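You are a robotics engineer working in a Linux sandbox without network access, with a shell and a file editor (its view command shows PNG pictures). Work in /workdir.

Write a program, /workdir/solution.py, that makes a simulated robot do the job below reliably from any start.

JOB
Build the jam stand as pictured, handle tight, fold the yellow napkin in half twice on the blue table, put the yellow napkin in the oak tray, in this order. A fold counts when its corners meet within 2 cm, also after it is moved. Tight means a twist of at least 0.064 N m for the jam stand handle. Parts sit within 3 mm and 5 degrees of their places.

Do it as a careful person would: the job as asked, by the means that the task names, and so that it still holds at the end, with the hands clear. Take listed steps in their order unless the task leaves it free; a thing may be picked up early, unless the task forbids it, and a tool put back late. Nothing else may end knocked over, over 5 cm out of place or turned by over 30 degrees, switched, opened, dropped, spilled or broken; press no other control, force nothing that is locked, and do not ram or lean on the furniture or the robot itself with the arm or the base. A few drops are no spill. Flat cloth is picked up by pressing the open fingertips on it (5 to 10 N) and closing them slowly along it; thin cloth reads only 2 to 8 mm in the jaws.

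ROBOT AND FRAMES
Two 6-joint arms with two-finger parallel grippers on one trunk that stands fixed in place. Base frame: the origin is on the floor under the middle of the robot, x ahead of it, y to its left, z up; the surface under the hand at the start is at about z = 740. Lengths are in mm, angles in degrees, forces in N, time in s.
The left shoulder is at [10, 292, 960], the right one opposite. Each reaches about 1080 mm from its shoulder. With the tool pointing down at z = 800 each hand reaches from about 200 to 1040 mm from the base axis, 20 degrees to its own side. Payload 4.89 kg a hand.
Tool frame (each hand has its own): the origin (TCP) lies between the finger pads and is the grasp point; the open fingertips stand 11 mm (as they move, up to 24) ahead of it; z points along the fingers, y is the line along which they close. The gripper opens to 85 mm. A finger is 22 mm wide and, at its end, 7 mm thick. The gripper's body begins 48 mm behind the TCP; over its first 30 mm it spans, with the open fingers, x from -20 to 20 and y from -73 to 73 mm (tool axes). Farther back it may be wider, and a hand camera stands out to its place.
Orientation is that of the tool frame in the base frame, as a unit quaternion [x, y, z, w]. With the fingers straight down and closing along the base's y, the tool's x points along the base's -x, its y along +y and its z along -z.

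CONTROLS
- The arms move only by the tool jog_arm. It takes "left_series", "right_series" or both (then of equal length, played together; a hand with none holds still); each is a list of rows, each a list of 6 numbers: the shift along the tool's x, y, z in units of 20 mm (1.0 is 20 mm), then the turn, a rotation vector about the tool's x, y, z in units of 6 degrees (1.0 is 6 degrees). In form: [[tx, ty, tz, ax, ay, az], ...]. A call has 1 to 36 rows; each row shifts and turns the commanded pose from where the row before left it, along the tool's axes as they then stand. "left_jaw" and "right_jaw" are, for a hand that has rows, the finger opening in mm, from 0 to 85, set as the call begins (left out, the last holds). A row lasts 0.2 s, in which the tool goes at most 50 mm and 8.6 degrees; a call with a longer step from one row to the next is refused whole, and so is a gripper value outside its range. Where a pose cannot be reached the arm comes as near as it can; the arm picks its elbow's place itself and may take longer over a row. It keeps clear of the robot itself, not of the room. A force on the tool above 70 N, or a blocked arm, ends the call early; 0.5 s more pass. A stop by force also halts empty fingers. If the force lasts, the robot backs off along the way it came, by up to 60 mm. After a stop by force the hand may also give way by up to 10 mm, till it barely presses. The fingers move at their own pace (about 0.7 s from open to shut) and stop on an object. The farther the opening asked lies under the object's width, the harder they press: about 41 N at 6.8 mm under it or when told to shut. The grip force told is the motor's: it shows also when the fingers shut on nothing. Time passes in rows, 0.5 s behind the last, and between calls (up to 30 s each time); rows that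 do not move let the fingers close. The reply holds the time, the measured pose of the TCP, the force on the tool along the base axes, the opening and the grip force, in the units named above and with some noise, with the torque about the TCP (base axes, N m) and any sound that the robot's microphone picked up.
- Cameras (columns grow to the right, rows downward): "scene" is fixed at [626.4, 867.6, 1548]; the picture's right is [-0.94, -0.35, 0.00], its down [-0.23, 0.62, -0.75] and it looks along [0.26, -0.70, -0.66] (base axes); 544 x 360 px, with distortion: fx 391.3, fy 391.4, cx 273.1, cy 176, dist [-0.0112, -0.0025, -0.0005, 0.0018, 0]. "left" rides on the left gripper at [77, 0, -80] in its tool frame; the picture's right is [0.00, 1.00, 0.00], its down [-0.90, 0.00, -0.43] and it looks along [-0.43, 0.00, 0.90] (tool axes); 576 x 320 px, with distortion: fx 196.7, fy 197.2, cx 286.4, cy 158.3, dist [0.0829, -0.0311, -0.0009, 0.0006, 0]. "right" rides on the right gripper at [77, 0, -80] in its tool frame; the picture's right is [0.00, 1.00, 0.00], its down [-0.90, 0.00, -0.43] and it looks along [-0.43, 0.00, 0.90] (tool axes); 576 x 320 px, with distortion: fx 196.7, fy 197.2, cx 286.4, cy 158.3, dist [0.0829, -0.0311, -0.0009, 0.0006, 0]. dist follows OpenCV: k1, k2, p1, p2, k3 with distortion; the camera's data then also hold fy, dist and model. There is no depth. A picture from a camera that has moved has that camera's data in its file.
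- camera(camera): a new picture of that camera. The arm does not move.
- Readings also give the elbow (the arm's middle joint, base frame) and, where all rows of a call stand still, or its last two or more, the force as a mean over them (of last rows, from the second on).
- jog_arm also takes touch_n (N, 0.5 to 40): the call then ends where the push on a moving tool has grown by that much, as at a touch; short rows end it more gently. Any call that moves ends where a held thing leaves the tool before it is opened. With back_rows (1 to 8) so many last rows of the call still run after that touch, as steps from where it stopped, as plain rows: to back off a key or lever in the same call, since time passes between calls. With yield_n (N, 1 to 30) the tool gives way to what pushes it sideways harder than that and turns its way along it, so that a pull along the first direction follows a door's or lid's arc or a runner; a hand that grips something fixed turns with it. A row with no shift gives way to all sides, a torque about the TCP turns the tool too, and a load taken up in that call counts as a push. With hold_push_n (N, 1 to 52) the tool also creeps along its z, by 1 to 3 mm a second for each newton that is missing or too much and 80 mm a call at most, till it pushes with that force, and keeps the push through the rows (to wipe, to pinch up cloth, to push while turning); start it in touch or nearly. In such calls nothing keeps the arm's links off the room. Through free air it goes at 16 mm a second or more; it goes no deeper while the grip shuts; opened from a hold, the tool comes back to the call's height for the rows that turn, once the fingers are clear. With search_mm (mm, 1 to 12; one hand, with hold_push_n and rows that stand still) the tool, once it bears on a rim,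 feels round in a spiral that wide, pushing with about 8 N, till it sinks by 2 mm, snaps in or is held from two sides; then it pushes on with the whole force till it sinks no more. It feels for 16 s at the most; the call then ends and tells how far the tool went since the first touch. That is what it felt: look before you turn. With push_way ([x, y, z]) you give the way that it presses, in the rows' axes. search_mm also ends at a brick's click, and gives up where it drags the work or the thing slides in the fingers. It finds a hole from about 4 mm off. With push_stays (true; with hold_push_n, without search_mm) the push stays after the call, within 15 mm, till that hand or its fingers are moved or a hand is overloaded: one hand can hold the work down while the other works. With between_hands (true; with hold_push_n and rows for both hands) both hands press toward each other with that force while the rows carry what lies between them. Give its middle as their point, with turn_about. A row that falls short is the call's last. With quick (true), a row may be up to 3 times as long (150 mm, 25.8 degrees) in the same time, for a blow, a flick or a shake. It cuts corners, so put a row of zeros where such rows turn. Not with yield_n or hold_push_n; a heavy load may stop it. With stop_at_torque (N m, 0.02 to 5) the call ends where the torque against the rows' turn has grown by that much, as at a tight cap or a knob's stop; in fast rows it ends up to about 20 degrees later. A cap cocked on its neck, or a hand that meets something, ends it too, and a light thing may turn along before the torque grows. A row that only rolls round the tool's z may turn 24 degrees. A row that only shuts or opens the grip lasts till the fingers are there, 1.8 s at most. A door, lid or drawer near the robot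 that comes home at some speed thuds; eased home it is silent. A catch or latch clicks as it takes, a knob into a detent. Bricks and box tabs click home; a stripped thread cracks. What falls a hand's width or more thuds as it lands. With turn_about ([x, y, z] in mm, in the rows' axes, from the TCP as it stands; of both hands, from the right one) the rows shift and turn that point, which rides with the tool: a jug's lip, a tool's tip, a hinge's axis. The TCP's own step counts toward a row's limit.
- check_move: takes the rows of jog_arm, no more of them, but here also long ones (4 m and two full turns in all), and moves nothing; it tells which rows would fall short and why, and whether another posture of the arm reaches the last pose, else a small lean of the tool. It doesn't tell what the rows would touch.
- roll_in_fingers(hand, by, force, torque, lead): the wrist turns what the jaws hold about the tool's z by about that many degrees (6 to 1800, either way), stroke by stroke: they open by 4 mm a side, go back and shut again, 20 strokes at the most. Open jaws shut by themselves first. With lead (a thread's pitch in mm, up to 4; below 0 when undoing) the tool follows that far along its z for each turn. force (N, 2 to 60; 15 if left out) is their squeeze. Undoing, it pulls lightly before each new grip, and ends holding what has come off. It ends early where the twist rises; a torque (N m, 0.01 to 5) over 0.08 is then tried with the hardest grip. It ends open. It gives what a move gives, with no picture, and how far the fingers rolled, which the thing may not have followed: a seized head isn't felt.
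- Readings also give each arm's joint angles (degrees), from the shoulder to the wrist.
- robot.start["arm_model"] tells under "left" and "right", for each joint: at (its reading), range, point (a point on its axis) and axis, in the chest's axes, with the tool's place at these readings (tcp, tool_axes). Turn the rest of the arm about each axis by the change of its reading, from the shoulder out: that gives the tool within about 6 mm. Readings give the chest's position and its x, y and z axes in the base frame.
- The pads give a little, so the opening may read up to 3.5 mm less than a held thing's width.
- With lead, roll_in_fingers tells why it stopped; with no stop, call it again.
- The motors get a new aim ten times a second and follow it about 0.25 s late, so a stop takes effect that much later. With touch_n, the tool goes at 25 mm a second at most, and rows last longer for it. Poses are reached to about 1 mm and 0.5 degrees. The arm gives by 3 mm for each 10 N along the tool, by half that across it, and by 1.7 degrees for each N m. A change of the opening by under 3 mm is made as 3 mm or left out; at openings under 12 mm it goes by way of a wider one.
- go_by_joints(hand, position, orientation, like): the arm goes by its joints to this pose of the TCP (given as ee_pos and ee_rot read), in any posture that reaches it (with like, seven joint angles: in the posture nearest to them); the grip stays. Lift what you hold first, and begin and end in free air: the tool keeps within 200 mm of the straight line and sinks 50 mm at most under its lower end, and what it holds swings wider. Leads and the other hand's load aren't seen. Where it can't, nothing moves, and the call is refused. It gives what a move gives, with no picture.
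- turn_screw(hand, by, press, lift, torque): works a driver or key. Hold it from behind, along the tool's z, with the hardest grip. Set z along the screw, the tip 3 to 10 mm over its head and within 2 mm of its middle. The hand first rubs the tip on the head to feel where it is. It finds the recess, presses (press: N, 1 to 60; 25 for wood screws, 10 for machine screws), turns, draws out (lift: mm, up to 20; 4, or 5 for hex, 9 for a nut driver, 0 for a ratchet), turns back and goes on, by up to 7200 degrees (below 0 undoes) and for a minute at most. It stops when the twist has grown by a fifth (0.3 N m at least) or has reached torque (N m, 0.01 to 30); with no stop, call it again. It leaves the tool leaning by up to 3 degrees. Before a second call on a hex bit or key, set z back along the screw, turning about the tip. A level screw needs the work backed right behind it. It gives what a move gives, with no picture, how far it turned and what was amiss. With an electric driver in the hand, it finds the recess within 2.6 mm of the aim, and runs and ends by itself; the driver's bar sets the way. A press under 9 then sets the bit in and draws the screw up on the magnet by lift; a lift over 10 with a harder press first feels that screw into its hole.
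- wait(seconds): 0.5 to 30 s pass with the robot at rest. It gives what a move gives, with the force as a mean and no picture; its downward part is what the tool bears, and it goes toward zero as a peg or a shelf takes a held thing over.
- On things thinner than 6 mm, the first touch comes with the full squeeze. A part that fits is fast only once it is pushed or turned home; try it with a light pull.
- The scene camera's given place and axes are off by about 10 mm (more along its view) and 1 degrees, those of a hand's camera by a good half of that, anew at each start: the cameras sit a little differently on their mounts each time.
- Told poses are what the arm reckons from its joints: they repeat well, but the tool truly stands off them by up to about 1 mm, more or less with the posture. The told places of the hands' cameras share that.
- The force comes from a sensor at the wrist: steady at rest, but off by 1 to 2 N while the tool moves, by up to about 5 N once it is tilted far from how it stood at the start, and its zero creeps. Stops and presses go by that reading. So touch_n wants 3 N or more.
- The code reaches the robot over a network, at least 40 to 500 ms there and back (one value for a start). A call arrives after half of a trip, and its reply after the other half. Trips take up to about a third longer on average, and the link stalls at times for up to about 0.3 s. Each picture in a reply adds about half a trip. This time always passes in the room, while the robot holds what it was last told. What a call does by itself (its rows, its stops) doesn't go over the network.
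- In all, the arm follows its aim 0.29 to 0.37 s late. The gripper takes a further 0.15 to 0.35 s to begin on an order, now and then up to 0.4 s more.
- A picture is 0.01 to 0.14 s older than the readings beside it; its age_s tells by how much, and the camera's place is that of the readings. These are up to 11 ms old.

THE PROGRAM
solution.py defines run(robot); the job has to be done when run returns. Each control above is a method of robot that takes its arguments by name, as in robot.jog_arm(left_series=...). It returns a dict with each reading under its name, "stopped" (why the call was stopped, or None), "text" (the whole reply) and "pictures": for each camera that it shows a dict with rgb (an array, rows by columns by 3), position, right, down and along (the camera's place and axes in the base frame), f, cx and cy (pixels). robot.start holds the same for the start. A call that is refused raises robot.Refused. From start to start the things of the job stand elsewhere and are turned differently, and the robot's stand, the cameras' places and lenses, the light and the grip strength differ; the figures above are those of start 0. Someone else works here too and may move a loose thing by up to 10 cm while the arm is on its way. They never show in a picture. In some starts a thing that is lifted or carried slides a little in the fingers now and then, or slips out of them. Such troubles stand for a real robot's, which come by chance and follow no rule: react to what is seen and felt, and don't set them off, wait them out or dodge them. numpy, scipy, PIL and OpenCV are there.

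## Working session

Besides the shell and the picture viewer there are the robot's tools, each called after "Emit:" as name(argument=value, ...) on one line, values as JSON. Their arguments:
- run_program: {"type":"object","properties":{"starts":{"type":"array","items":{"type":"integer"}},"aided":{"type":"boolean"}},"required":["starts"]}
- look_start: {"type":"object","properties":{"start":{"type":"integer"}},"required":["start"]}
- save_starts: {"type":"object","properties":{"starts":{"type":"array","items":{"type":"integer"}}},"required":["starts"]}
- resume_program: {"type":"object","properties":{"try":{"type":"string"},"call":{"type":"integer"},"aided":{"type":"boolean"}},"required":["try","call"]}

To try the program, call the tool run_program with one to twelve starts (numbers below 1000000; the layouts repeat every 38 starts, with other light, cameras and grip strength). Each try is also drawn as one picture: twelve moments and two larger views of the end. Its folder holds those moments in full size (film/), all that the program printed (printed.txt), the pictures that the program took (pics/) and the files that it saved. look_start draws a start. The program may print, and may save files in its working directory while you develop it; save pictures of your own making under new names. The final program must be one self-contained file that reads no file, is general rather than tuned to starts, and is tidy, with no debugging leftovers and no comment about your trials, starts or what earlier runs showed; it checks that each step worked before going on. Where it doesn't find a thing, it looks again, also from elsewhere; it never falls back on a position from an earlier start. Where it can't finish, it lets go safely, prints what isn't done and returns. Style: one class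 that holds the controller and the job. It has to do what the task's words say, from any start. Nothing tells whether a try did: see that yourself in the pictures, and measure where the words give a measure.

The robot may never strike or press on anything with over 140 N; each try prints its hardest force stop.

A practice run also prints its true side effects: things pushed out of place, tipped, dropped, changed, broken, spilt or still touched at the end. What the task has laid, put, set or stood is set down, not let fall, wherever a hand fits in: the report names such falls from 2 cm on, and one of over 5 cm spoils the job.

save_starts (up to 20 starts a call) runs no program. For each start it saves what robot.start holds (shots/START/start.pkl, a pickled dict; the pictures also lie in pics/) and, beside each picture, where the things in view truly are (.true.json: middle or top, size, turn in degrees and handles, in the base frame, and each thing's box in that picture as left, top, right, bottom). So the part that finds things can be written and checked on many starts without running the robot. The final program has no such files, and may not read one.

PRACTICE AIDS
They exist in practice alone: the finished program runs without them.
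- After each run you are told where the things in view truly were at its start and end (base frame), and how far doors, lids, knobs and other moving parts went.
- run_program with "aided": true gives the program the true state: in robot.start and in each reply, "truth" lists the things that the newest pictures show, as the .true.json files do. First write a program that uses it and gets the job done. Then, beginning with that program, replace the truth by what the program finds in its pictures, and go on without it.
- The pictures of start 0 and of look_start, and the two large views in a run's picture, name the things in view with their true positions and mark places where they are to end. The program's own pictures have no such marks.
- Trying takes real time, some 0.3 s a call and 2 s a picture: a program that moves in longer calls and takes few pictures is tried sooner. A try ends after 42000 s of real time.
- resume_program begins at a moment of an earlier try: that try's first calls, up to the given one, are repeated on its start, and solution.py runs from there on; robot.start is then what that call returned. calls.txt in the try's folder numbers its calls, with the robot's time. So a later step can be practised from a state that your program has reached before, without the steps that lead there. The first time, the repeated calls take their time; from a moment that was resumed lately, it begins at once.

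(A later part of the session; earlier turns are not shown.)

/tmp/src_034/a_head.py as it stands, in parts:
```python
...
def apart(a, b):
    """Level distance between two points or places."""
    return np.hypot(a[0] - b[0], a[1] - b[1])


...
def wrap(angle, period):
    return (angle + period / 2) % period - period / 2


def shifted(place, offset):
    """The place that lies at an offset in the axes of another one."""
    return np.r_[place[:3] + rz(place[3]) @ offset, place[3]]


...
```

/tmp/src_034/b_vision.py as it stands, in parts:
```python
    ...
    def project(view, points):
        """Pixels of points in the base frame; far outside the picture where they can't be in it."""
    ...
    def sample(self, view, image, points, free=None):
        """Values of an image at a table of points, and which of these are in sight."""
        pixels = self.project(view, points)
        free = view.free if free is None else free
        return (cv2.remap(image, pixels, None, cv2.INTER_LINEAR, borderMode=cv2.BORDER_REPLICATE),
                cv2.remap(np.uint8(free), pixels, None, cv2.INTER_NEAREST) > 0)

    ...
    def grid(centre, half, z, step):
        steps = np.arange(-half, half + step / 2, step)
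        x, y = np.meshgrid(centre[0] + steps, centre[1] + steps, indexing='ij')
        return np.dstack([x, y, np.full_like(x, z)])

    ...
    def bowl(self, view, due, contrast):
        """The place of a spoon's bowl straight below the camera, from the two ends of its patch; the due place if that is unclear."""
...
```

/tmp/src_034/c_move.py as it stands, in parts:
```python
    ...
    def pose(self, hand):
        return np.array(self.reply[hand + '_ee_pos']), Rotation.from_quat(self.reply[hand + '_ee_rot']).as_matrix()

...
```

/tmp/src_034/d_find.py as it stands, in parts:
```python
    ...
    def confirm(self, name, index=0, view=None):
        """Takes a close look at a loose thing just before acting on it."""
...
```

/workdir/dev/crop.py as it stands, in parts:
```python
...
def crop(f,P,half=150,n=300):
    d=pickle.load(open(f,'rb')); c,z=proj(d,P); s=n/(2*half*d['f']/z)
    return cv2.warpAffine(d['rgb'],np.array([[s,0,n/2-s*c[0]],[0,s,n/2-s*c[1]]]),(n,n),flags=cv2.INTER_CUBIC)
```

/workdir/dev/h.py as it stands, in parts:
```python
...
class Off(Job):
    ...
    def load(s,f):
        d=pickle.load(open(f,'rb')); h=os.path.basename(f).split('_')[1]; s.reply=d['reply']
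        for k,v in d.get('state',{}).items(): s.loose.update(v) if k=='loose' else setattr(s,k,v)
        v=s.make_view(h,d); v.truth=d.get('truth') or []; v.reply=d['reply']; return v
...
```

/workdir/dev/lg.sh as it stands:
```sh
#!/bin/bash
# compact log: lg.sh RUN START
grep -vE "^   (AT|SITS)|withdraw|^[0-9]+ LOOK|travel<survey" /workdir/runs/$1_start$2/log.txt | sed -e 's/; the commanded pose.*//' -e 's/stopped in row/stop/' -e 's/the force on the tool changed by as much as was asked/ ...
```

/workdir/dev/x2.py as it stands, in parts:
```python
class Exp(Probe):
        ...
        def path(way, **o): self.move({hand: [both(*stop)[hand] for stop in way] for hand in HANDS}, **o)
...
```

```bash
cd /workdir; dev/lg.sh 037 2028 | tail -22; echo; dev/lg.sh 037 2022 | tail -90
```

```text
180 pinch_up<fold_once [855.7, -140.0, 765.3] F [0.11, -0.2, 6.94] w 2.0 35.0 
181 L 483.0 pinch_up<fold_once [815.5, 185.7, 778.3] F [-0.2, 0.8, -0.7] w 2.0 39.3 
181 pinch_up<fold_once [854.1, -139.2, 777.8] F [0.4, -0.2, -0.4] w 2.0 34.6 
182 L 487.6 fold_once [574.2, 186.0, 953.1] F [0.0, -0.2, -1.0] w 2.0 40.1 
182 fold_once [573.9, -138.1, 954.2] F [0.5, -0.2, 0.2] w 2.0 34.8 
183 L 492.9 fold_once [757.2, 186.3, 771.3] F [2.3, 0.7, -1.0] w 2.0 39.7 
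183 fold_once [759.8, -140.8, 772.0] F [-0.9, 0.0, 0.3] w 2.0 34.3 
184 L 494.6 fold_once [757.2, 186.3, 771.4] F [2.23, 0.48, -1.14] w 24.8 0.0 
185 L 496.2 fold_once [758.3, 186.2, 861.3] F [2.8, 1.1, -1.4] w 24.8 0.1 
186 L 499.5 look_at_napkin<fold_once [744.5, 83.3, 950.3] F [1.1, -0.2, -0.7] w 85.3 0.1 
 NAP spread 361 AD 3 BC 3 [[584, 202, 737], [589, -156, 741], [590, -159, 740], [584, 199, 736]] 763.0
 CLOTH (array([681.2, 20.9, 742. ]), np.float64(-0.0), array([161.1, 353.9]), np.True_)
188 L 503.6 fold_again [560.9, 51.5, 829.5] F [-5.0, -2.6, 1.4] w 62.6 0.1 
189 L 506.7 take_at_edge<fold_again [589.5, -142.6, 752.0] F [-6.4, -4.3, 1.1] w 62.6 0.0 
190 L 508.4 take_at_edge<fold_again [594.0, -142.8, 753.7] F [-6.5, -4.0, 1.3] w 62.6 0.4 stop 6 (left hand): T
191 L 509.7 take_at_edge<fold_again [589.1, -143.8, 761.6] F [-5.5, -4.4, 0.4] w 62.6 0.2 
192 L 511.6 take_at_edge<fold_again [573.9, -143.8, 751.6] F [-4.9, -4.0, 0.9] w 2.0 39.7 
193 L 512.5 take_at_edge<fold_again [574.0, -143.8, 751.6] F [-4.81, -4.17, 0.96] w 2.0 39.4 
194 L 520.0 fold_again [567.4, 187.9, 764.7] F [-5.6, -4.5, 0.8] w 2.0 39.4 
194 fold_again [734.2, 181.1, 774.2] F [0.3, -0.4, 1.3] w 2.0 34.6 
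HITCH Hitch('the left hand did not get to its aim')
END 535.9

 FIT spoon [ 780.1 -445.4 746. 1.5] sight 0.00 match 0.00 off [ 51.1 -67.4] yaw -89.5 z [740.0, 752.0] tilt 90
 FIT spoon [ 832. -440.8 746. -88.6] sight 1.00 match 0.32 off [103. -62.8] yaw 0.4 z [740.0, 752.0] tilt 90
 FIT spoon [ 648.6 -337.4 746. -49.2] sight 0.83 match 0.15 off [-56.4 2.6] yaw -54.2 z [746.0, 862.0] tilt 0
 FIT spoon [ 774.1 -450.5 746. -88.2] sight 1.00 match 0.29 off [ 45.1 -72.5] yaw 0.8 z [740.0, 752.0] tilt 90
 FIT spoon [ 831.9 -444. 746. 1.6] sight 1.00 match 0.00 off [102.9 -66. ] yaw -89.4 z [740.0, 752.0] tilt 90
 FIT spoon [ 642. -333.9 746. -4.1] sight 0.00 match 0.00 off [-63. 6.1] yaw -9.1 z [746.0, 862.0] tilt 0
 FIT spoon [ 780.6 -444.5 746. 1.5] sight 0.00 match 0.00 off [ 51.6 -66.5] yaw -89.5 z [740.0, 752.0] tilt 90
 FIT spoon [ 832.6 -443.1 746. 1.5] sight 1.00 match 0.00 off [103.6 -65.1] yaw -89.5 z [740.0, 752.0] tilt 90
 FIT spoon [ 646.8 -341.1 746. 40.1] sight 0.83 match 0.22 off [-58.2 -1.1] yaw 35.1 z [746.0, 862.0] tilt 0
 FIT spoon [ 779.8 -445.1 746. 1.8] sight 1.00 match 0.00 off [ 50.8 -67.1] yaw -89.2 z [740.0, 752.0] tilt 90
 FIT spoon [ 831.8 -443.5 746. 1.8] sight 1.00 match 0.00 off [102.8 -65.5] yaw -89.2 z [740.0, 752.0] tilt 90
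 FIT spoon [ 642.2 -334.2 746. -4.1] sight 0.00 match 0.00 off [-62.8 5.8] yaw -9.1 z [746.0, 862.0] tilt 0
 FIT spoon [ 779.3 -442.8 746. 0.9] sight 0.34 match 0.00 off [ 50.3 -64.8] yaw 89.9 z [740.0, 752.0] tilt 90
 FIT spoon [ 831.3 -442. 746. 0.9] sight 0.50 match 0.00 off [102.3 -64. ] yaw 89.9 z [740.0, 752.0] tilt 90
HITCH Hitch('not found: spoon')
 FIT spoon [ 780.2 -445.4 746. 1.6] sight 0.00 match 0.00 off [ 51.2 -67.4] yaw -89.4 z [740.0, 752.0] tilt 90
 FIT spoon [ 830.9 -440.9 746. -88. ] sight 1.00 match 0.31 off [101.9 -62.9] yaw 1.0 z [740.0, 752.0] tilt 90
 FIT spoon [ 649.6 -335.9 746. -49.4] sight 0.83 match 0.13 off [-55.4 4.1] yaw -54.4 z [746.0, 862.0] tilt 0
 FIT spoon [ 773.8 -450.4 746. -89.1] sight 1.00 match 0.27 off [ 44.8 -72.4] yaw -0.1 z [740.0, 752.0] tilt 90
 FIT spoon [ 831.8 -444.1 746. 1.6] sight 1.00 match 0.00 off [102.8 -66.1] yaw -89.4 z [740.0, 752.0] tilt 90
 FIT spoon [ 642.2 -334. 746. -4.1] sight 0.00 match 0.00 off [-62.8 6. ] yaw -9.1 z [746.0, 862.0] tilt 0
 FIT spoon [ 780.2 -444.6 746. 1.5] sight 0.00 match 0.00 off [ 51.2 -66.6] yaw -89.5 z [740.0, 752.0] tilt 90
 FIT spoon [ 832.2 -443.3 746. 1.5] sight 1.00 match 0.00 off [103.2 -65.3] yaw -89.5 z [740.0, 752.0] tilt 90
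 FIT spoon [ 645.1 -339.8 746. 36.4] sight 0.86 match 0.25 off [-59.9 0.2] yaw 31.4 z [746.0, 862.0] tilt 0
 FIT spoon [ 779.1 -445.1 746. 1.5] sight 1.00 match 0.00 off [ 50.1 -67.1] yaw -89.5 z [740.0, 752.0] tilt 90
 FIT spoon [ 831. -443.7 746. 1.5] sight 1.00 match 0.00 off [102. -65.7] yaw -89.5 z [740.0, 752.0] tilt 90
 FIT spoon [ 641.9 -334.4 746. -4.1] sight 0.00 match 0.00 off [-63.1 5.6] yaw -9.1 z [746.0, 862.0] tilt 0
 FIT spoon [ 779.1 -443.4 746. 1.3] sight 0.35 match 0.00 off [ 50.1 -65.4] yaw -89.7 z [740.0, 752.0] tilt 90
 FIT spoon [ 831.1 -442.2 746. 1.3] sight 0.52 match 0.00 off [102.1 -64.2] yaw -89.7 z [740.0, 752.0] tilt 90
 FIT spoon [ 642.2 -334.4 746. -4. ] sight 0.00 match 0.00 off [-62.8 5.6] yaw -9.0 z [746.0, 862.0] tilt 0
 FIT spoon [ 779.6 -446. 746. 1.5] sight 1.00 match 0.00 off [ 50.6 -68. ] yaw -89.5 z [740.0, 752.0] tilt 90
 FIT spoon [ 831.6 -444.6 746. 1.5] sight 1.00 match 0.00 off [102.6 -66.6] yaw -89.5 z [740.0, 752.0] tilt 90
HITCH Hitch('not found: spoon')
 FIT spoon [ 648.5 -338.5 746. -49.2] sight 0.85 match 0.14 off [-56.5 1.5] yaw -54.2 z [746.0, 862.0] tilt 0
 FIT spoon [ 775.4 -450.4 746. -88.6] sight 1.00 match 0.26 off [ 46.4 -72.4] yaw 0.4 z [740.0, 752.0] tilt 90
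 FIT spoon [ 831.7 -444.2 746. 1.5] sight 1.00 match 0.00 off [102.7 -66.2] yaw -89.5 z [740.0, 752.0] tilt 90
 FIT spoon [ 642. -334.1 746. -4.2] sight 0.00 match 0.00 off [-63. 5.9] yaw -9.2 z [746.0, 862.0] tilt 0
 FIT spoon [ 780.2 -444.6 746. 1.5] sight 0.00 match 0.00 off [ 51.2 -66.6] yaw -89.5 z [740.0, 752.0] tilt 90
 FIT spoon [ 832.2 -443.2 746. 1.5] sight 1.00 match 0.00 off [103.2 -65.2] yaw -89.5 z [740.0, 752.0] tilt 90
 FIT spoon [ 646.8 -341.2 746. 39. ] sight 0.78 match 0.26 off [-58.2 -1.2] yaw 34.0 z [746.0, 862.0] tilt 0
 FIT spoon [ 779.5 -445.2 746. 1.9] sight 1.00 match 0.00 off [ 50.5 -67.2] yaw -89.1 z [740.0, 752.0] tilt 90
 FIT spoon [ 831.5 -443.5 746. 1.9] sight 1.00 match 0.00 off [102.5 -65.5] yaw -89.1 z [740.0, 752.0] tilt 90
 FIT spoon [ 642.2 -334.1 746. -4.1] sight 0.00 match 0.00 off [-62.8 5.9] yaw -9.1 z [746.0, 862.0] tilt 0
 FIT spoon [ 779.6 -442.9 746. 1.1] sight 0.34 match 0.00 off [ 50.6 -64.9] yaw -89.9 z [740.0, 752.0] tilt 90
 FIT spoon [ 831.6 -441.9 746. 1.1] sight 0.52 match 0.00 off [102.6 -63.9] yaw -89.9 z [740.0, 752.0] tilt 90
 FIT spoon [ 642.3 -334.2 746. -4. ] sight 0.00 match 0.00 off [-62.7 5.8] yaw -9.0 z [746.0, 862.0] tilt 0
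 FIT spoon [ 779.5 -446. 746. 2. ] sight 1.00 match 0.00 off [ 50.5 -68. ] yaw -89.0 z [740.0, 752.0] tilt 90
 FIT spoon [ 831.5 -444.2 746. 2. ] sight 1.00 match 0.00 off [102.5 -66.2] yaw -89.0 z [740.0, 752.0] tilt 90
 FIT spoon [ 642.3 -334.2 746. -4. ] sight 0.00 match 0.00 off [-62.7 5.8] yaw -9.0 z [746.0, 862.0] tilt 0
 FIT spoon [ 780. -445.6 746. 1.5] sight 0.00 match 0.00 off [ 51. -67.6] yaw -89.5 z [740.0, 752.0] tilt 90
 FIT spoon [ 830.9 -441.3 746. -88.3] sight 1.00 match 0.30 off [101.9 -63.3] yaw 0.7 z [740.0, 752.0] tilt 90
HITCH Hitch('not found: spoon')
 FIT spoon [ 780.1 -444.8 746. 1.7] sight 0.00 match 0.00 off [ 51.1 -66.8] yaw -89.3 z [740.0, 752.0] tilt 90
 FIT spoon [ 832. -443.3 746. 1.7] sight 1.00 match 0.00 off [103. -65.3] yaw -89.3 z [740.0, 752.0] tilt 90
 FIT spoon [ 650.1 -341.1 746. 40.2] sight 0.82 match 0.32 off [-54.9 -1.1] yaw 35.2 z [746.0, 862.0] tilt 0
 FIT spoon [ 779.5 -445.2 746. 1.6] sight 1.00 match 0.00 off [ 50.5 -67.2] yaw -89.4 z [740.0, 752.0] tilt 90
 FIT spoon [ 831.5 -443.7 746. 1.6] sight 1.00 match 0.00 off [102.5 -65.7] yaw -89.4 z [740.0, 752.0] tilt 90
 FIT spoon [ 644.6 -336.6 746. -0.9] sight 0.00 match 0.00 off [-60.4 3.4] yaw -5.9 z [746.0, 862.0] tilt 0
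 FIT spoon [ 779.3 -442.7 746. 1. ] sight 0.34 match 0.00 off [ 50.3 -64.7] yaw 90.0 z [740.0, 752.0] tilt 90
 FIT spoon [ 831.3 -441.8 746. 1. ] sight 0.52 match 0.00 off [102.3 -63.8] yaw 90.0 z [740.0, 752.0] tilt 90
 FIT spoon [ 642.4 -334.3 746. -4. ] sight 0.00 match 0.00 off [-62.6 5.7] yaw -9.0 z [746.0, 862.0] tilt 0
 FIT spoon [ 779.8 -445.9 746. 1.5] sight 1.00 match 0.00 off [ 50.8 -67.9] yaw -89.5 z [740.0, 752.0] tilt 90
 FIT spoon [ 831.8 -444.6 746. 1.5] sight 1.00 match 0.00 off [102.8 -66.6] yaw -89.5 z [740.0, 752.0] tilt 90
 FIT spoon [ 642.4 -334.3 746. -4. ] sight 0.00 match 0.00 off [-62.6 5.7] yaw -9.0 z [746.0, 862.0] tilt 0
 FIT spoon [ 780.1 -445.6 746. 1.6] sight 0.00 match 0.00 off [ 51.1 -67.6] yaw -89.4 z [740.0, 752.0] tilt 90
 FIT spoon [ 832.4 -440.6 746. -88.3] sight 1.00 match 0.29 off [103.4 -62.6] yaw 0.7 z [740.0, 752.0] tilt 90
 FIT spoon [ 642. -332.4 746. -4. ] sight 0.79 match 0.00 off [-63. 7.6] yaw -9.0 z [746.0, 862.0] tilt 0
 FIT spoon [ 779.9 -445.6 746. 1.6] sight 1.00 match 0.00 off [ 50.9 -67.6] yaw -89.4 z [740.0, 752.0] tilt 90
 FIT spoon [ 831.9 -444.2 746. 1.6] sight 1.00 match 0.00 off [102.9 -66.2] yaw -89.4 z [740.0, 752.0] tilt 90
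HITCH Hitch('not found: spoon')
 FIT spoon [ 649.8 -340.8 746. 41.4] sight 0.87 match 0.40 off [-55.2 -0.8] yaw 36.4 z [746.0, 862.0] tilt 0
 FIT spoon [ 779.4 -444.7 746. 1.5] sight 1.00 match 0.00 off [ 50.4 -66.7] yaw -89.5 z [740.0, 752.0] tilt 90
 FIT spoon [ 831.4 -443.3 746. 1.5] sight 1.00 match 0.00 off [102.4 -65.3] yaw -89.5 z [740.0, 752.0] tilt 90
 FIT spoon [ 645.5 -336.8 746. 0.3] sight 0.00 match 0.00 off [-59.5 3.2] yaw -4.7 z [746.0, 862.0] tilt 0
 FIT spoon [ 779.8 -443.1 746. 0.9] sight 0.34 match 0.00 off [ 50.8 -65.1] yaw 89.9 z [740.0, 752.0] tilt 90
 FIT spoon [ 831.8 -442.2 746. 0.9] sight 0.51 match 0.00 off [102.8 -64.2] yaw 89.9 z [740.0, 752.0] tilt 90
 FIT spoon [ 644.9 -336.8 746. -0.3] sight 0.00 match 0.00 off [-60.1 3.2] yaw -5.3 z [746.0, 862.0] tilt 0
 FIT spoon [ 779.5 -446.1 746. 1.6] sight 1.00 match 0.00 off [ 50.5 -68.1] yaw -89.4 z [740.0, 752.0] tilt 90
 FIT spoon [ 831.5 -444.7 746. 1.6] sight 1.00 match 0.00 off [102.5 -66.7] yaw -89.4 z [740.0, 752.0] tilt 90
 FIT spoon [ 644.9 -336.8 746. -0.3] sight 0.00 match 0.00 off [-60.1 3.2] yaw -5.3 z [746.0, 862.0] tilt 0
 FIT spoon [ 780. -445.5 746. 1.6] sight 0.00 match 0.00 off [ 51. -67.5] yaw -89.4 z [740.0, 752.0] tilt 90
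 FIT spoon [ 831.2 -440.8 746. -89.6] sight 1.00 match 0.32 off [102.2 -62.8] yaw -0.6 z [740.0, 752.0] tilt 90
 FIT spoon [ 647. -330.5 746. -4. ] sight 0.71 match 0.14 off [-58. 9.5] yaw -9.0 z [746.0, 862.0] tilt 0
 FIT spoon [ 774.8 -451. 746. -87.7] sight 1.00 match 0.29 off [ 45.8 -73. ] yaw 1.3 z [740.0, 752.0] tilt 90
 FIT spoon [ 825.5 -442.3 746. -43.4] sight 1.00 match 0.19 off [ 96.5 -64.3] yaw 45.6 z [740.0, 752.0] tilt 90
 FIT spoon [ 641.9 -334.3 746. -4.1] sight 0.00 match 0.00 off [-63.1 5.7] yaw -9.1 z [746.0, 862.0] tilt 0
 FIT spoon [ 780.4 -444.5 746. 1.3] sight 0.00 match 0.00 off [ 51.4 -66.5] yaw -89.7 z [740.0, 752.0] tilt 90
 FIT spoon [ 832.4 -443.3 746. 1.3] sight 1.00 match 0.00 off [103.4 -65.3] yaw -89.7 z [740.0, 752.0] tilt 90
HITCH Hitch('not found: spoon')
END 528.1
```

```bash
cd /workdir; grep -vE "FIT spoon|^   (AT|SITS)|withdraw|travel<survey|LOOK right survey" runs/037_start2022/log.txt | sed -n '48,100p' | cut -c1-190; ls runs/037_start2033 | grep stance; cat dev/v37.py; cat dev/v30.py; cat dev/h.py
```

```text
   FIT base [ 674.5 -336.7  740.    -4.1] moved [ 0.5 -0.4  0.   0.1] sight 0.88 match 1.00 off [0.5 1.3] yaw -0.1 z [740.0, 771.0] tilt 0
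40 L 97.3 tighten_handle [668.6, -273.4, 793.0] F [1.0, -0.1, 0.2] w 0.0 29.9  
41 L 99.9 tighten_handle [669.6, -273.6, 774.2] F [1.5, -0.9, 0.9] w 0.0 29.8 stopped in row 9 (left hand): the force on the tool changed by as much as was asked; the commanded pose now li 
42 L 101.3 tighten_handle [669.4, -273.4, 774.0] F [-0.32, 1.2, 9.93] w 0.0 29.8  
43 R 103.5 tighten_handle [674.3, -336.6, 873.2] F [0.1, 0.0, 0.3] w 45.2 0.0  
44 R 105.5 tighten_handle [674.4, -337.1, 873.4] F [0.85, -0.89, 0.5] w 27.6 17.7  
45 R 182.3 tighten_handle [673.7, -337.8, 872.2] F [0.46, -0.29, 0.14] w 41.2 0.1 the twist at the wrist rose to the torque asked for ['fingers rolled: 1032.0', 'strokes: 8']
46 R 184.2 tighten_handle [673.3, -338.1, 931.7] F [-0.1, -0.2, 0.1] w 50.0 0.0  
47 L 189.4 tighten_handle [579.2, 329.7, 1038.9] F [0.0, 0.2, 0.1] w 0.0 29.5  
50 R 198.0 travel<stance<fit_part [857.2, -443.5, 891.8] F [0.17, -0.06, 0.19] w 85.2 0.0  
51 LOOK right stance<fit_part
   FIT block [ 806.1 -444.4  740.     1.2] moved [ 0.7  0.5  0.  -0.2] sight 0.70 match 1.00 off [1.1 1.6] yaw 0.2 z [740.0, 762.0] tilt 0
   STANCE block (-26, 0, 6) 0.0 off [1.1 1.1] yaw 0.2 z [746.0, 862.0] tilt 0 off [-0.1  1.4] yaw -0.2 z [740.0, 771.0] tilt 0
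52 R 201.4 travel<take_standing<fit_part [780.2, -444.8, 912.1] F [-0.26, -0.11, -0.04] w 40.0 0.1  
53 LOOK right confirm<take_standing<fit_part
   FIT block [ 806.1 -444.5  740.     1.1] moved [ 0.1 -0.1 -0.  -0. ] sight 0.72 match 0.94 off [1.1 1.5] yaw 0.1 z [740.0, 762.0] tilt 0
54 R 205.3 come_down<take_standing<fit_part [780.1, -444.7, 852.8] F [0.1, 0.1, 0.8] w 40.0 0.1  
55 R 207.3 grip<take_standing<fit_part [780.1, -444.7, 852.9] F [0.25, 0.21, 0.94] w 23.6 33.1  
56 R 208.9 take_standing<fit_part [780.1, -444.6, 874.3] F [0.2, 0.3, -0.1] w 23.6 33.0  
57 R 213.2 travel<bring<fit_part [705.4, -339.8, 890.1] F [0.39, 0.25, 0.34] w 23.6 33.3  
58 LOOK right confirm<bring<fit_part
   FIT base [ 674.1 -336.8  740.    -4.1] moved [ 0.2 -0.2  0.   0.1] sight 0.88 match 1.00 off [0.1 1.2] yaw -0.1 z [740.0, 771.0] tilt 0
59 R 214.8 touch_down<seat<fit_part [706.2, -339.3, 877.5] F [0.0, 0.2, 0.7] w 11.2 1.0 stopped in row 4 (right hand): the held thing left the tool; the commanded pose is now the measured on
HITCH Hitch('stopped in row 4 (right hand): the held thing left the tool; the commanded pose is now the measured one')
65 R 234.0 travel<stance<fit_part [907.8, -443.0, 891.1] F [0.3, -0.13, 0.25] w 84.8 0.0  
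66 LOOK right stance<fit_part
   FIT block [ 805.9 -445.   740.     1.7] moved [0.4 0.2 0.  0. ] sight 0.49 match 1.00 off [0.9 1. ] yaw -0.3 z [740.0, 762.0] tilt 0
   STANCE block (26, 0, 6) 0.0 off [0.9 0.7] yaw -0.3 z [746.0, 862.0] tilt 0 off [0.1 1.3] yaw -0.3 z [740.0, 771.0] tilt 0
67 R 237.3 travel<take_standing<fit_part [831.7, -443.9, 912.3] F [-0.2, 0.07, 0.02] w 40.4 0.1  
68 LOOK right confirm<take_standing<fit_part
   FIT block [ 805.8 -445.   740.     1.6] moved [-0.1  0.   0.  -0.1] sight 0.87 match 0.99 off [0.8 1. ] yaw -0.4 z [740.0, 762.0] tilt 0
69 R 241.2 come_down<take_standing<fit_part [831.9, -444.4, 852.6] F [0.0, 0.1, 0.1] w 40.4 0.1  
70 R 243.1 grip<take_standing<fit_part [831.9, -444.3, 852.7] F [-0.03, 0.11, 0.29] w 23.6 36.2  
71 R 244.7 take_standing<fit_part [831.6, -444.1, 874.4] F [0.1, 0.2, -0.5] w 23.6 35.4  
72 R 249.4 travel<bring<fit_part [706.5, -338.8, 891.4] F [0.13, -0.15, 0.31] w 23.2 35.7  
73 LOOK right confirm<bring<fit_part
   FIT base [ 674.1 -337.1  740.    -4. ] moved [-0.  -0.4  0.   0.3] sight 0.87 match 1.00 off [0.1 0.9] yaw -0.0 z [740.0, 771.0] tilt 0
74 R 251.2 touch_down<seat<fit_part [706.6, -338.6, 876.8] F [0.0, 0.0, 0.4] w 23.2 35.2  
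75 R 255.1 touch_down<seat<fit_part [706.4, -339.0, 851.7] F [0.6, 0.2, 1.4] w 23.2 35.6 stopped in row 16 (right hand): the force on the tool changed by as much as was asked; the commanded 
   TOUCH -1.0
76 R 256.9 release<fit_part [706.3, -339.0, 851.7] F [0.15, 0.15, 0.45] w 37.6 0.1  
77 R 258.8 release<fit_part [706.3, -339.0, 911.3] F [0.0, 0.1, -0.1] w 37.6 0.0  
78 LOOK right fit_part
   PLAN spoon [ 751.5 -364.   740.   -56.4] True 4 4
81 R 267.0 travel<take_lying<fit_part [763.3, -392.9, 836.2] F [1.0, -0.06, 0.8] w 60.4 0.0  
82 LOOK right confirm<take_lying<fit_part
   FIT lying spoon [ 751.8 -363.2  740.   -58.8] moved [ 0.2  0.8  0.  -2.4] sight 0.65 match 0.79 off [-0.2  3.8] yaw -2.8 z [734.0, 776.0] tilt 103
   PLAN spoon [ 751.8 -363.2  740.   -58.8] True 4 4
83 R 269.2 take_lying<fit_part [757.5, -379.4, 789.5] F [0.9, -1.3, 1.6] w 24.8 0.0  
84 R 271.5 take_lying<fit_part [756.6, -374.9, 776.6] F [1.0, -0.3, 1.9] w 23.2 0.1 stopped in row 8 (right hand): the force on the tool changed by as much as was asked; the commanded pose n
HITCH Hitch('the fingers did not get round the spoon')
HITCH Hitch('not found: spoon')
HITCH Hitch('not found: spoon')
p045_right_stance-fit_part.pkl
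p061_right_stance-fit_part.pkl
p077_right_stance-straighten_spoon.pkl
p085_right_stance-straighten_spoon.pkl
p093_right_stance-straighten_spoon.pkl
p095_right_stance-straighten_spoon.pkl
p103_right_stance-straighten_spoon.pkl
p113_right_stance-straighten_spoon.pkl
p121_right_stance-straighten_spoon.pkl
p129_right_stance-straighten_spoon.pkl
p137_right_stance-straighten_spoon.pkl
p145_right_stance-straighten_spoon.pkl
p147_right_stance-straighten_spoon.pkl
p155_right_stance-straighten_spoon.pkl
p163_right_stance-straighten_spoon.pkl
p171_right_stance-straighten_spoon.pkl
p179_right_stance-straighten_spoon.pkl
p187_right_stance-straighten_spoon.pkl
p195_right_stance-straighten_spoon.pkl
p203_right_stance-straighten_spoon.pkl
from h import *
from PIL import Image
ims=[]
for f in sys.argv[1:]:
    d=pickle.load(open(glob.glob('../runs/'+f+'*.pkl')[0],'rb')); ims.append(cv2.resize(d['rgb'],None,fx=1.5,fy=1.5,interpolation=cv2.INTER_CUBIC))
ims+=[ims[0]*0]*(len(ims)%2)
Image.fromarray(np.vstack([np.hstack(ims[k:k+2]) for k in range(0,len(ims),2)])).save('/tmp/o.png')
from h import *
ims=[]
for f in sorted(glob.glob('../runs/032_start*/p*stance*.pkl')):
    j=Off(); v=j.load(f)
    carrier='base' if 'straighten' in f else 'block'
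    base=j.loose[carrier][0]
    off=min(((s*(32 if carrier=='base' else 26),0,6) for s in (1,-1)),key=lambda d:apart(shifted(base,d),v.eye))
    b,bs,bm=j.refine(v,carrier,base); due=shifted(j.confirm(carrier,view=v) if bm>=.5 else base,off)
    T=[t for t in v.truth if t['name']=='jam spoon' and apart(t['centre'],due)<25]
    pl=j.bowl(v,due,'glow' if carrier=='base' else 'tint')
    bad = pl is due
    print(f[8:27],carrier,'BAD' if bad else '   ','bowl',wrap(pl-due,180)[[0,1,3]],T and ('err %.1f'%wrap(pl[3]-T[0]['yaw']-90,180),T[0].get('tilt')))
    if bad:
        pts=j.grid(due,30,due[2]+99,0.25)
        rgb=j.sample(v,v.rgb,pts)[0]; c=j.sample(v,v.contrasts['glow' if carrier=='base' else 'tint'],pts)[0]
        c=np.clip((c-c.min())/(c.max()-c.min())*255,0,255)
        ims.append(np.vstack([rgb,np.dstack([c]*3)]).astype(np.uint8))
from PIL import Image
pass
"""offline harness"""
import sys, pickle, glob, numpy as np, os
sys.path.insert(0,'/workdir/dev')
np.set_printoptions(precision=2, suppress=True, linewidth=200)
src=''.join(open(f).read() for f in sorted(glob.glob('/workdir/src/[a-y]_*.py')))
exec(compile(src,'job','exec'), globals())
FIX=pickle.load(open('/workdir/dev/fix.pkl','rb'))
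class _R:
    start=pickle.load(open('/workdir/shots/0/start.pkl','rb'))
class Off(Job):
    def __init__(s): Job.__init__(s,_R)
    def load(s,f):
        d=pickle.load(open(f,'rb')); h=os.path.basename(f).split('_')[1]; s.reply=d['reply']
        for k,v in d.get('state',{}).items(): s.loose.update(v) if k=='loose' else setattr(s,k,v)
        v=s.make_view(h,d); v.truth=d.get('truth') or []; v.reply=d['reply']; return v
def job(s):
    j=Off(); j.mounting={h:FIX[s,h] for h in HANDS}; j.load(f'/workdir/runs/017_start{s}/p01_right_cal.pkl'); j.load(f'/workdir/runs/017_start{s}/p09_left_cal.pkl'); return j
NAMES = dict(base='jam stand base', block='spoon block', lid='jam pot lid', marmalade='marmalade pot', raspberry='raspberry jam pot', handle='jam stand handle', tray='napkin tray', spoon='jam spoon')
NAMES.update({'lying ' + k: v for k, v in NAMES.items()})
def true(T,k):
    out=[]
    for t in T:
        if t['name']==NAMES[k]:
            if k.startswith('lying')!=(t.get('tilt',0)>45): continue
            c=t.get('centre',t.get('top')); z=740 if k=='tray' or k.startswith('lying') else t['foot_top_z'][0]
            out.append(np.r_[c[:2],z,t['yaw']+90])
    return out
def draw(j,v,items,scale=3):
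    im=cv2.resize(v.rgb.astype(np.uint8),None,fx=scale,fy=scale,interpolation=cv2.INTER_CUBIC)
    for n,p in items:
        for u in j.project(v,j.outline(v,j.placed(SHAPES[n].bodies,p))[0]): cv2.circle(im,tuple(int(x) for x in (u+.5)*scale),1,(0,255,0),-1)
    cs,_=cv2.findContours(np.uint8(~v.free),0,1); cv2.drawContours(im,[c*scale for c in cs],-1,(255,0,255),1)
    return im
```

```bash
cd /workdir; python - <<'EOF'
from PIL import Image
import glob
o=Image.new('RGB',(320*6,260*6))
k=0
for s in (2025,2027,2029,2017,2024,2031):
    for i,f in enumerate(sorted(glob.glob('runs/037_start%d/s_*_right.png'%s))):
        o.paste(Image.open(f).crop((140,20,436,260)).resize((320,260),Image.LANCZOS),(320*i,260*k))
    k+=1
o.crop((0,0,1280,1560)).save('/tmp/o.png')
EOF
```

```text
(no output)
```

View /tmp/o.png

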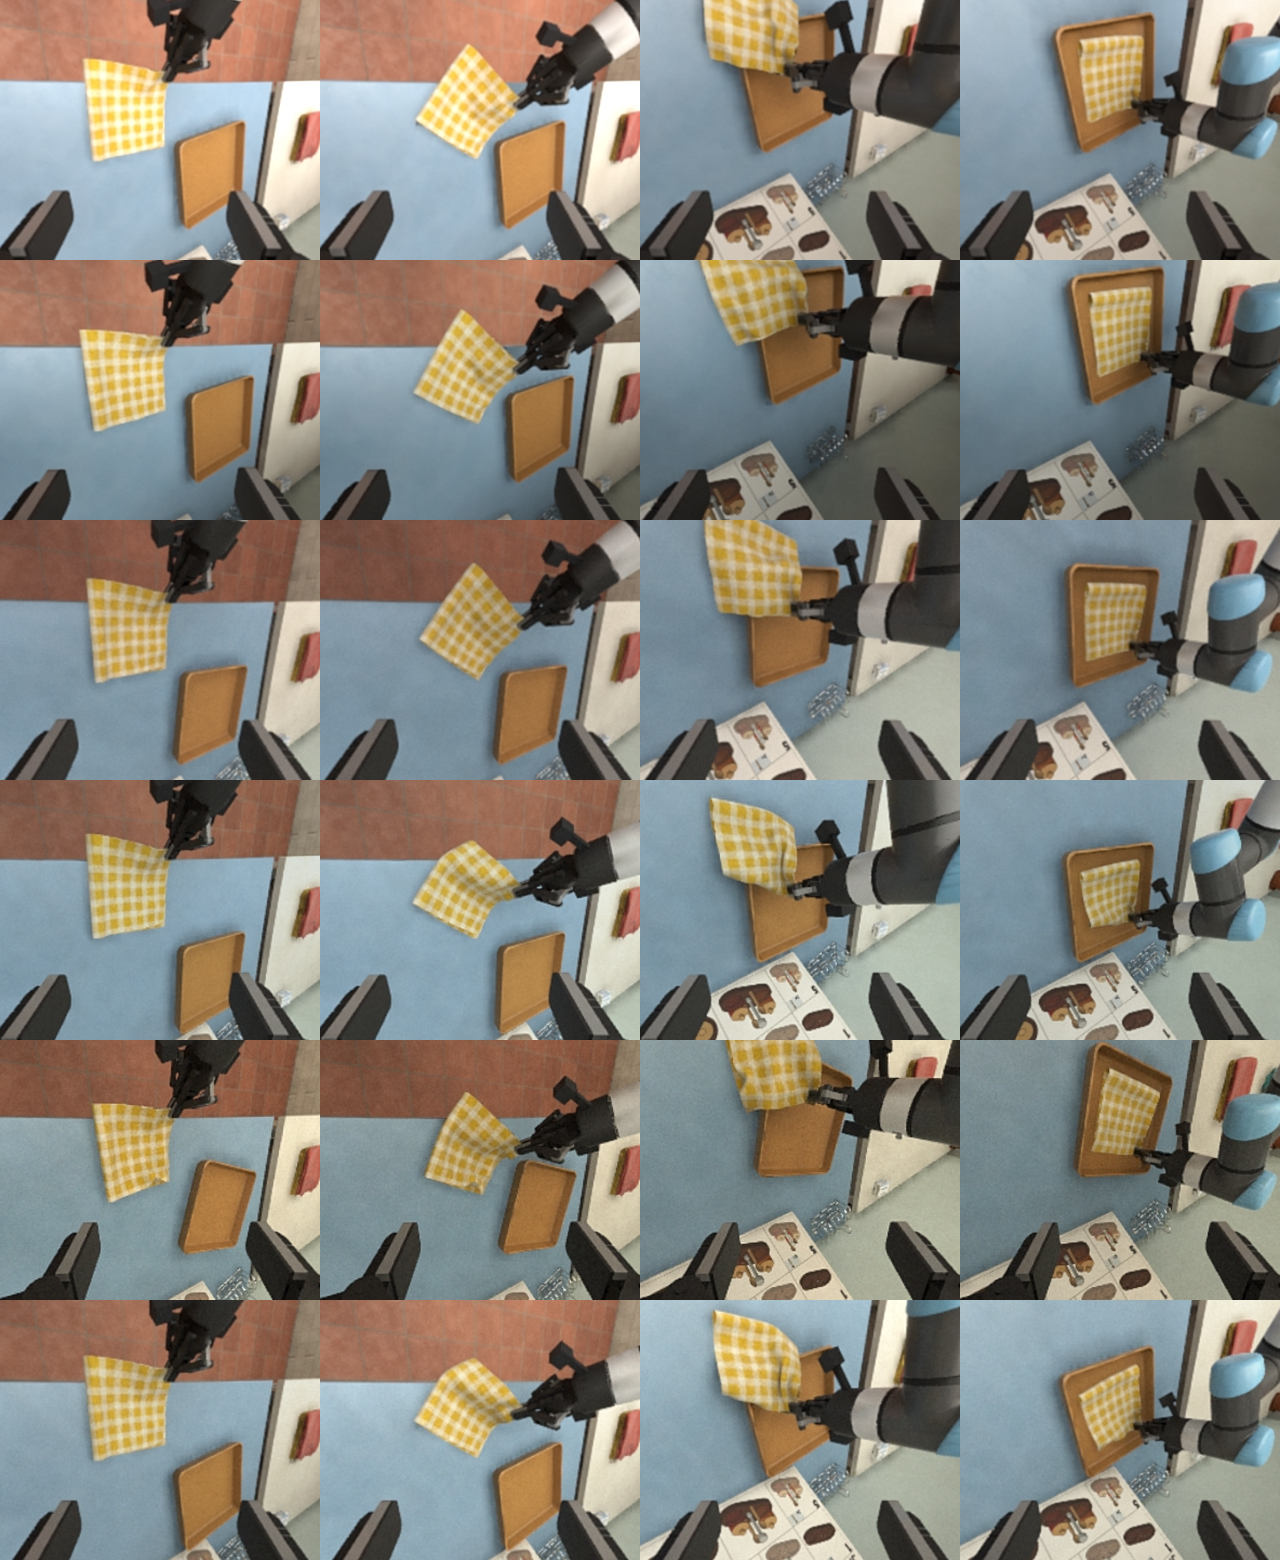

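```bash
cd /workdir/dev; cat > v38.py <<'EOF'
from h import *
from PIL import Image
ims=[]
for f in sorted(sum((glob.glob('../runs/%s*stance-str*.pkl'%a) for a in sys.argv[1:]),[])):
    j=Off(); v=j.load(f); base=j.loose['base'][0]
    off=min(((s*32,0,6) for s in (1,-1)),key=lambda d:apart(shifted(base,d),v.eye))
    due=shifted(j.confirm('base',view=v),off)
    T=[t for t in v.truth if t['name']=='jam spoon' and apart(t['centre'],due)<25]
    pl=j.bowl(v,due,'glow')
    print(f[8:27],'BAD' if pl is due else '   ',wrap(pl-due,180)[[0,1,3]],T and ('err %.1f'%wrap(pl[3]-T[0]['yaw']-90,180)))
    pts=j.grid(due,30,due[2]+99,0.25)
    rgb=j.sample(v,v.rgb,pts)[0]; c=j.sample(v,v.contrasts['glow'],pts)[0]
    c=np.clip((c-c.min())/(c.max()-c.min())*255,0,255)
    ims.append(np.vstack([rgb,np.dstack([c]*3)]).astype(np.uint8))
ims+=[ims[0]*0]*(-len(ims)%8)
Image.fromarray(np.vstack([np.hstack(ims[k:k+8]) for k in range(0,len(ims),8)])[:1500]).save('/tmp/o.png')
EOF
python v38.py 037_start2033/ 037_start2030/p1[23]; cd ..; grep -E "HITCH" runs/034_start2022/log.txt runs/033_start2011/log.txt runs/034_start2016/log.txt | cut -c1-150 | head -20
```

```text
037_start2030/p127_     [-1.38 -0.48 -0.65] err -0.6
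037_start2030/p135_     [-1.26 -1.15 53.46] err -4.5
037_start2033/p077_     [-3.67  0.44 -1.56] err -1.6
037_start2033/p085_ BAD [0. 0. 0.] err 71.9
037_start2033/p093_ BAD [0. 0. 0.] err 72.0
037_start2033/p095_     [-3.05  0.41 -1.98] err -1.8
037_start2033/p103_     [ -2.22   3.23 -26.37] err 21.9
037_start2033/p113_ BAD [0. 0. 0.] err 72.1
037_start2033/p121_     [-0.85  2.23 70.57] err -1.4
037_start2033/p129_     [-1.78  1.65  0.05] err 0.1
037_start2033/p137_     [-0.13  1.12 71.19] err -0.8
037_start2033/p145_     [-0.33  0.83 -0.83] err -0.8
037_start2033/p147_ BAD [0. 0. 0.] err 88.2
037_start2033/p155_     [ -2.42   0.66 -32.53] err 3.8
037_start2033/p163_     [-2.71  0.55 -4.83] err -1.5
037_start2033/p171_     [-2.91  0.73 -0.72] err -2.4
037_start2033/p179_     [ -2.05  -1.3  -29.27] err 13.1
037_start2033/p187_     [ -2.35   0.91 -12.17] err 2.2
037_start2033/p195_     [-3.47  0.62 -4.03] err -1.7
037_start2033/p203_     [-1.81 -1.36 -0.21] err -0.9
runs/034_start2022/log.txt:HITCH Hitch('stopped in row 12 (right hand): the held thing left the tool; the commanded pose is now the measured one')
runs/033_start2011/log.txt:HITCH Hitch('stopped in row 27 (right hand): the held thing left the tool; the commanded pose is now the measured one')
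runs/033_start2011/log.txt:HITCH Hitch('not found: spoon')
runs/033_start2011/log.txt:HITCH Hitch('not found: spoon')
runs/033_start2011/log.txt:HITCH Hitch('not found: spoon')
runs/033_start2011/log.txt:HITCH Hitch('not found: spoon')
runs/033_start2011/log.txt:HITCH Hitch('the spoon is not in the jaws')
runs/034_start2016/log.txt:HITCH Hitch('stopped in row 18 (right hand): the held thing left the tool; the commanded pose is now the measured one')
```

View /tmp/o.png

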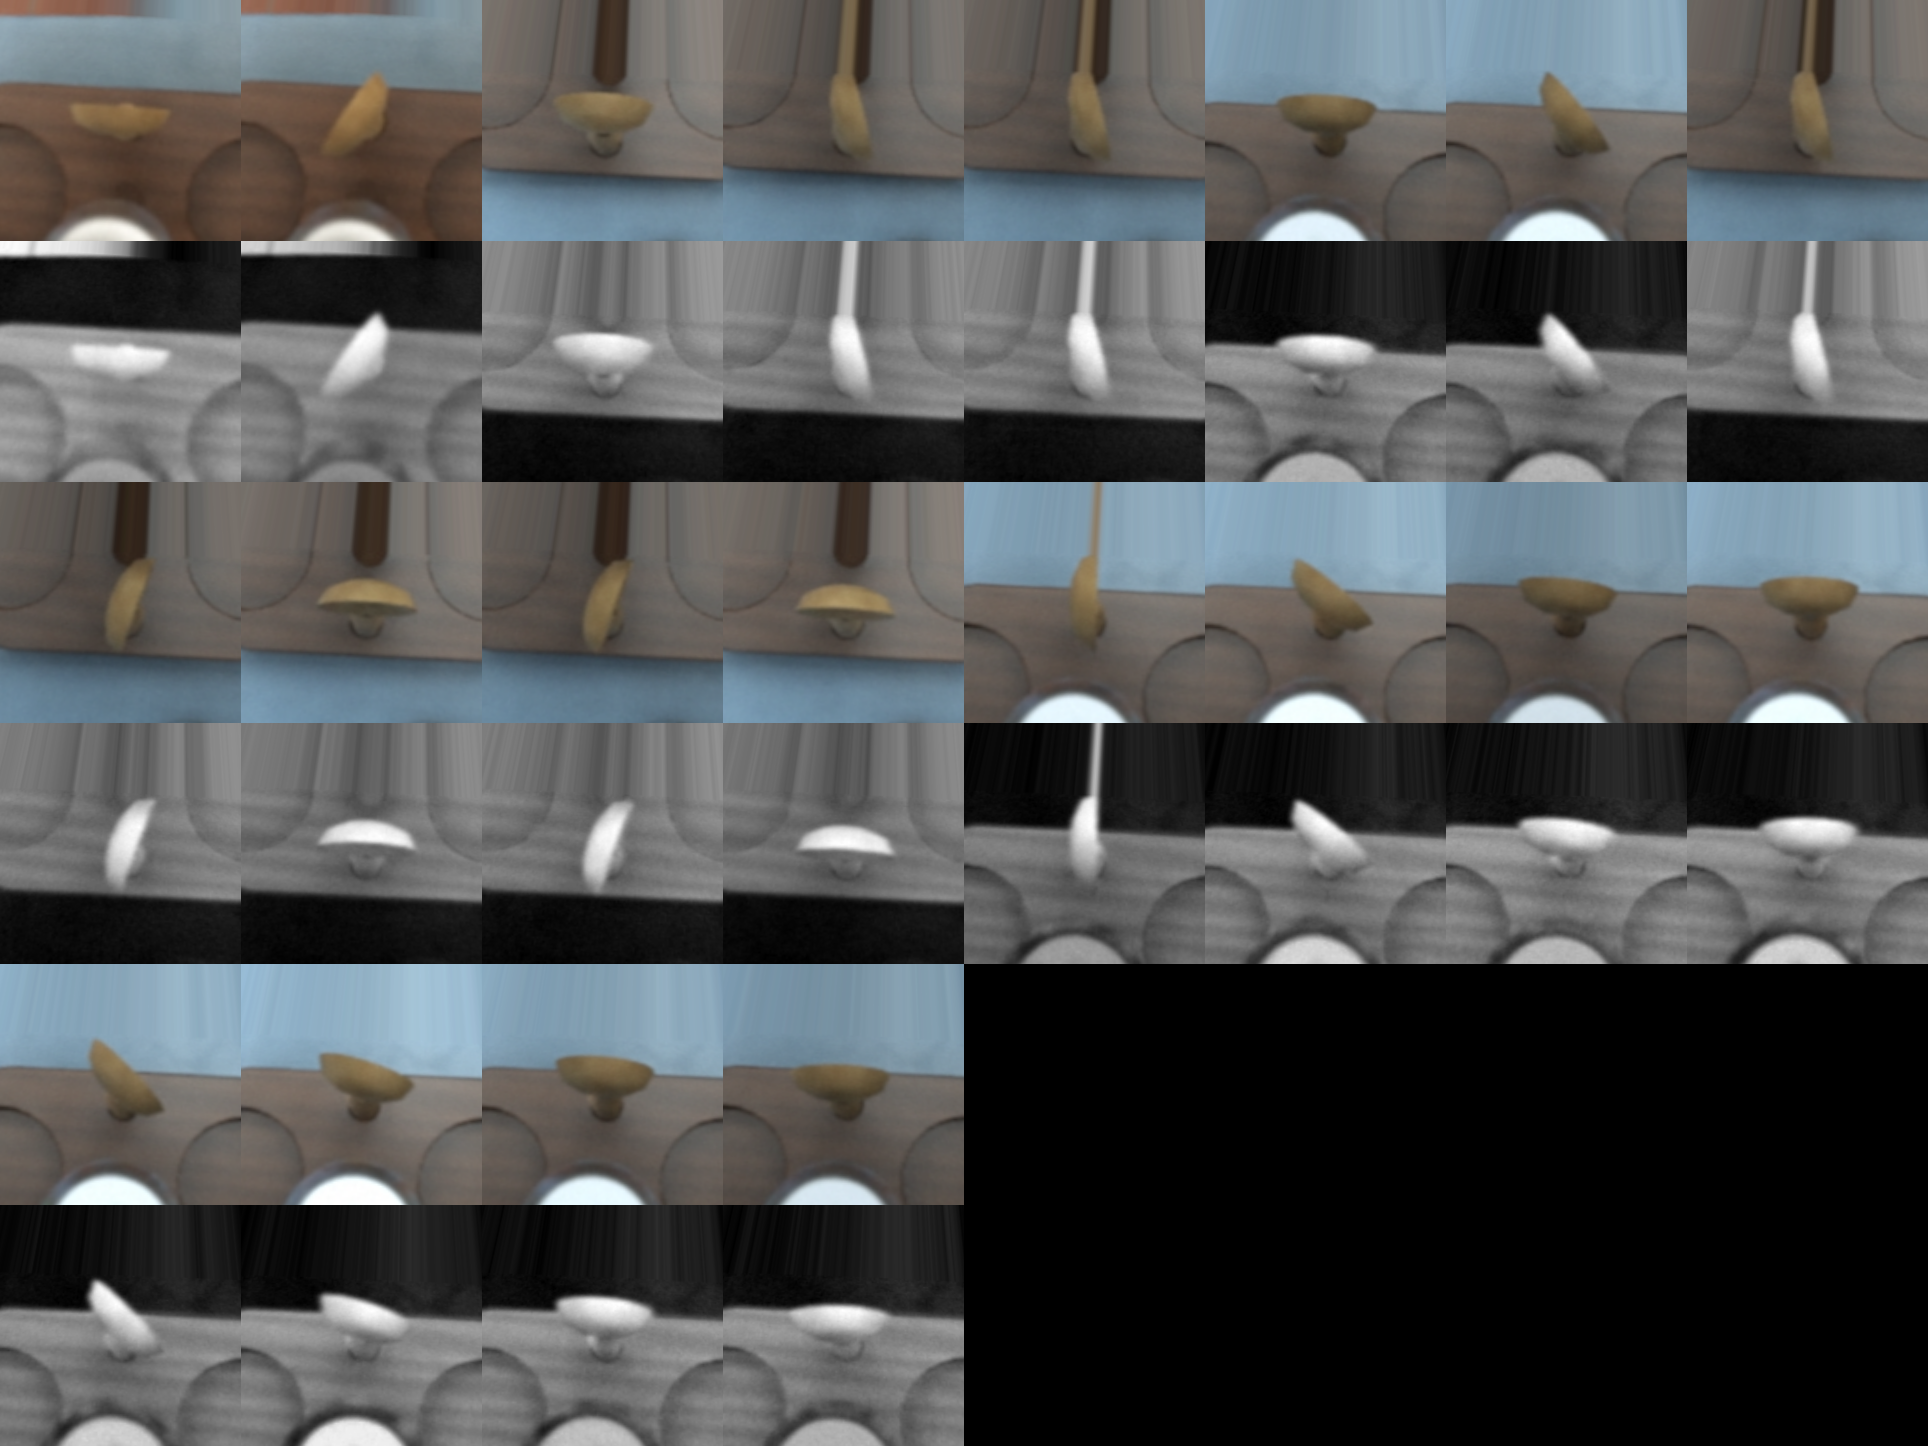

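```bash
cd /workdir/dev; python - <<'EOF'
from h import *
rows=[]
for f in sorted(glob.glob('../runs/03[1347]_start*/p015*.pkl')+glob.glob('../runs/03[1347]_start*/p017*.pkl')):
    if 'p017' in f and glob.glob(os.path.dirname(f)+'/p015*'): continue
    j=Off(); v=j.load(f); p,R=j.pose('right')
    off=(v.told[0]-p)@R; off2=(v.eye-p)@R; al=v.axes[:,2]@R
    u=j.project(v,(v.eye+100*R[:,2])[None])[0]
    rows.append(np.r_[off,off2,np.degrees(np.arctan2(-al[0],al[2])),np.degrees(np.arcsin(al[1])),v.focal[0],u])
    if '2033' in f: print(f,rows[-1])
rows=np.array(rows); print(len(rows)); print(rows.min(0)); print(rows.mean(0)); print(rows.max(0))
EOF
```

```text
../runs/037_start2033/p015_right_survey.pkl [ 77.16   0.66 -79.57  64.99   3.09 -64.82  25.47   0.37 196.7  285.02  62.61]
48
[ 76.14  -0.76 -80.03  64.99  -8.55 -93.85  24.8   -0.86 196.7  282.73  57.76]
[ 76.83   0.07 -79.57  76.15   0.32 -77.82  25.61   0.08 196.7  286.13  62.02]
[ 77.79   1.17 -76.78  84.23   5.63 -63.53  26.56   1.06 196.7  289.74  65.58]
```

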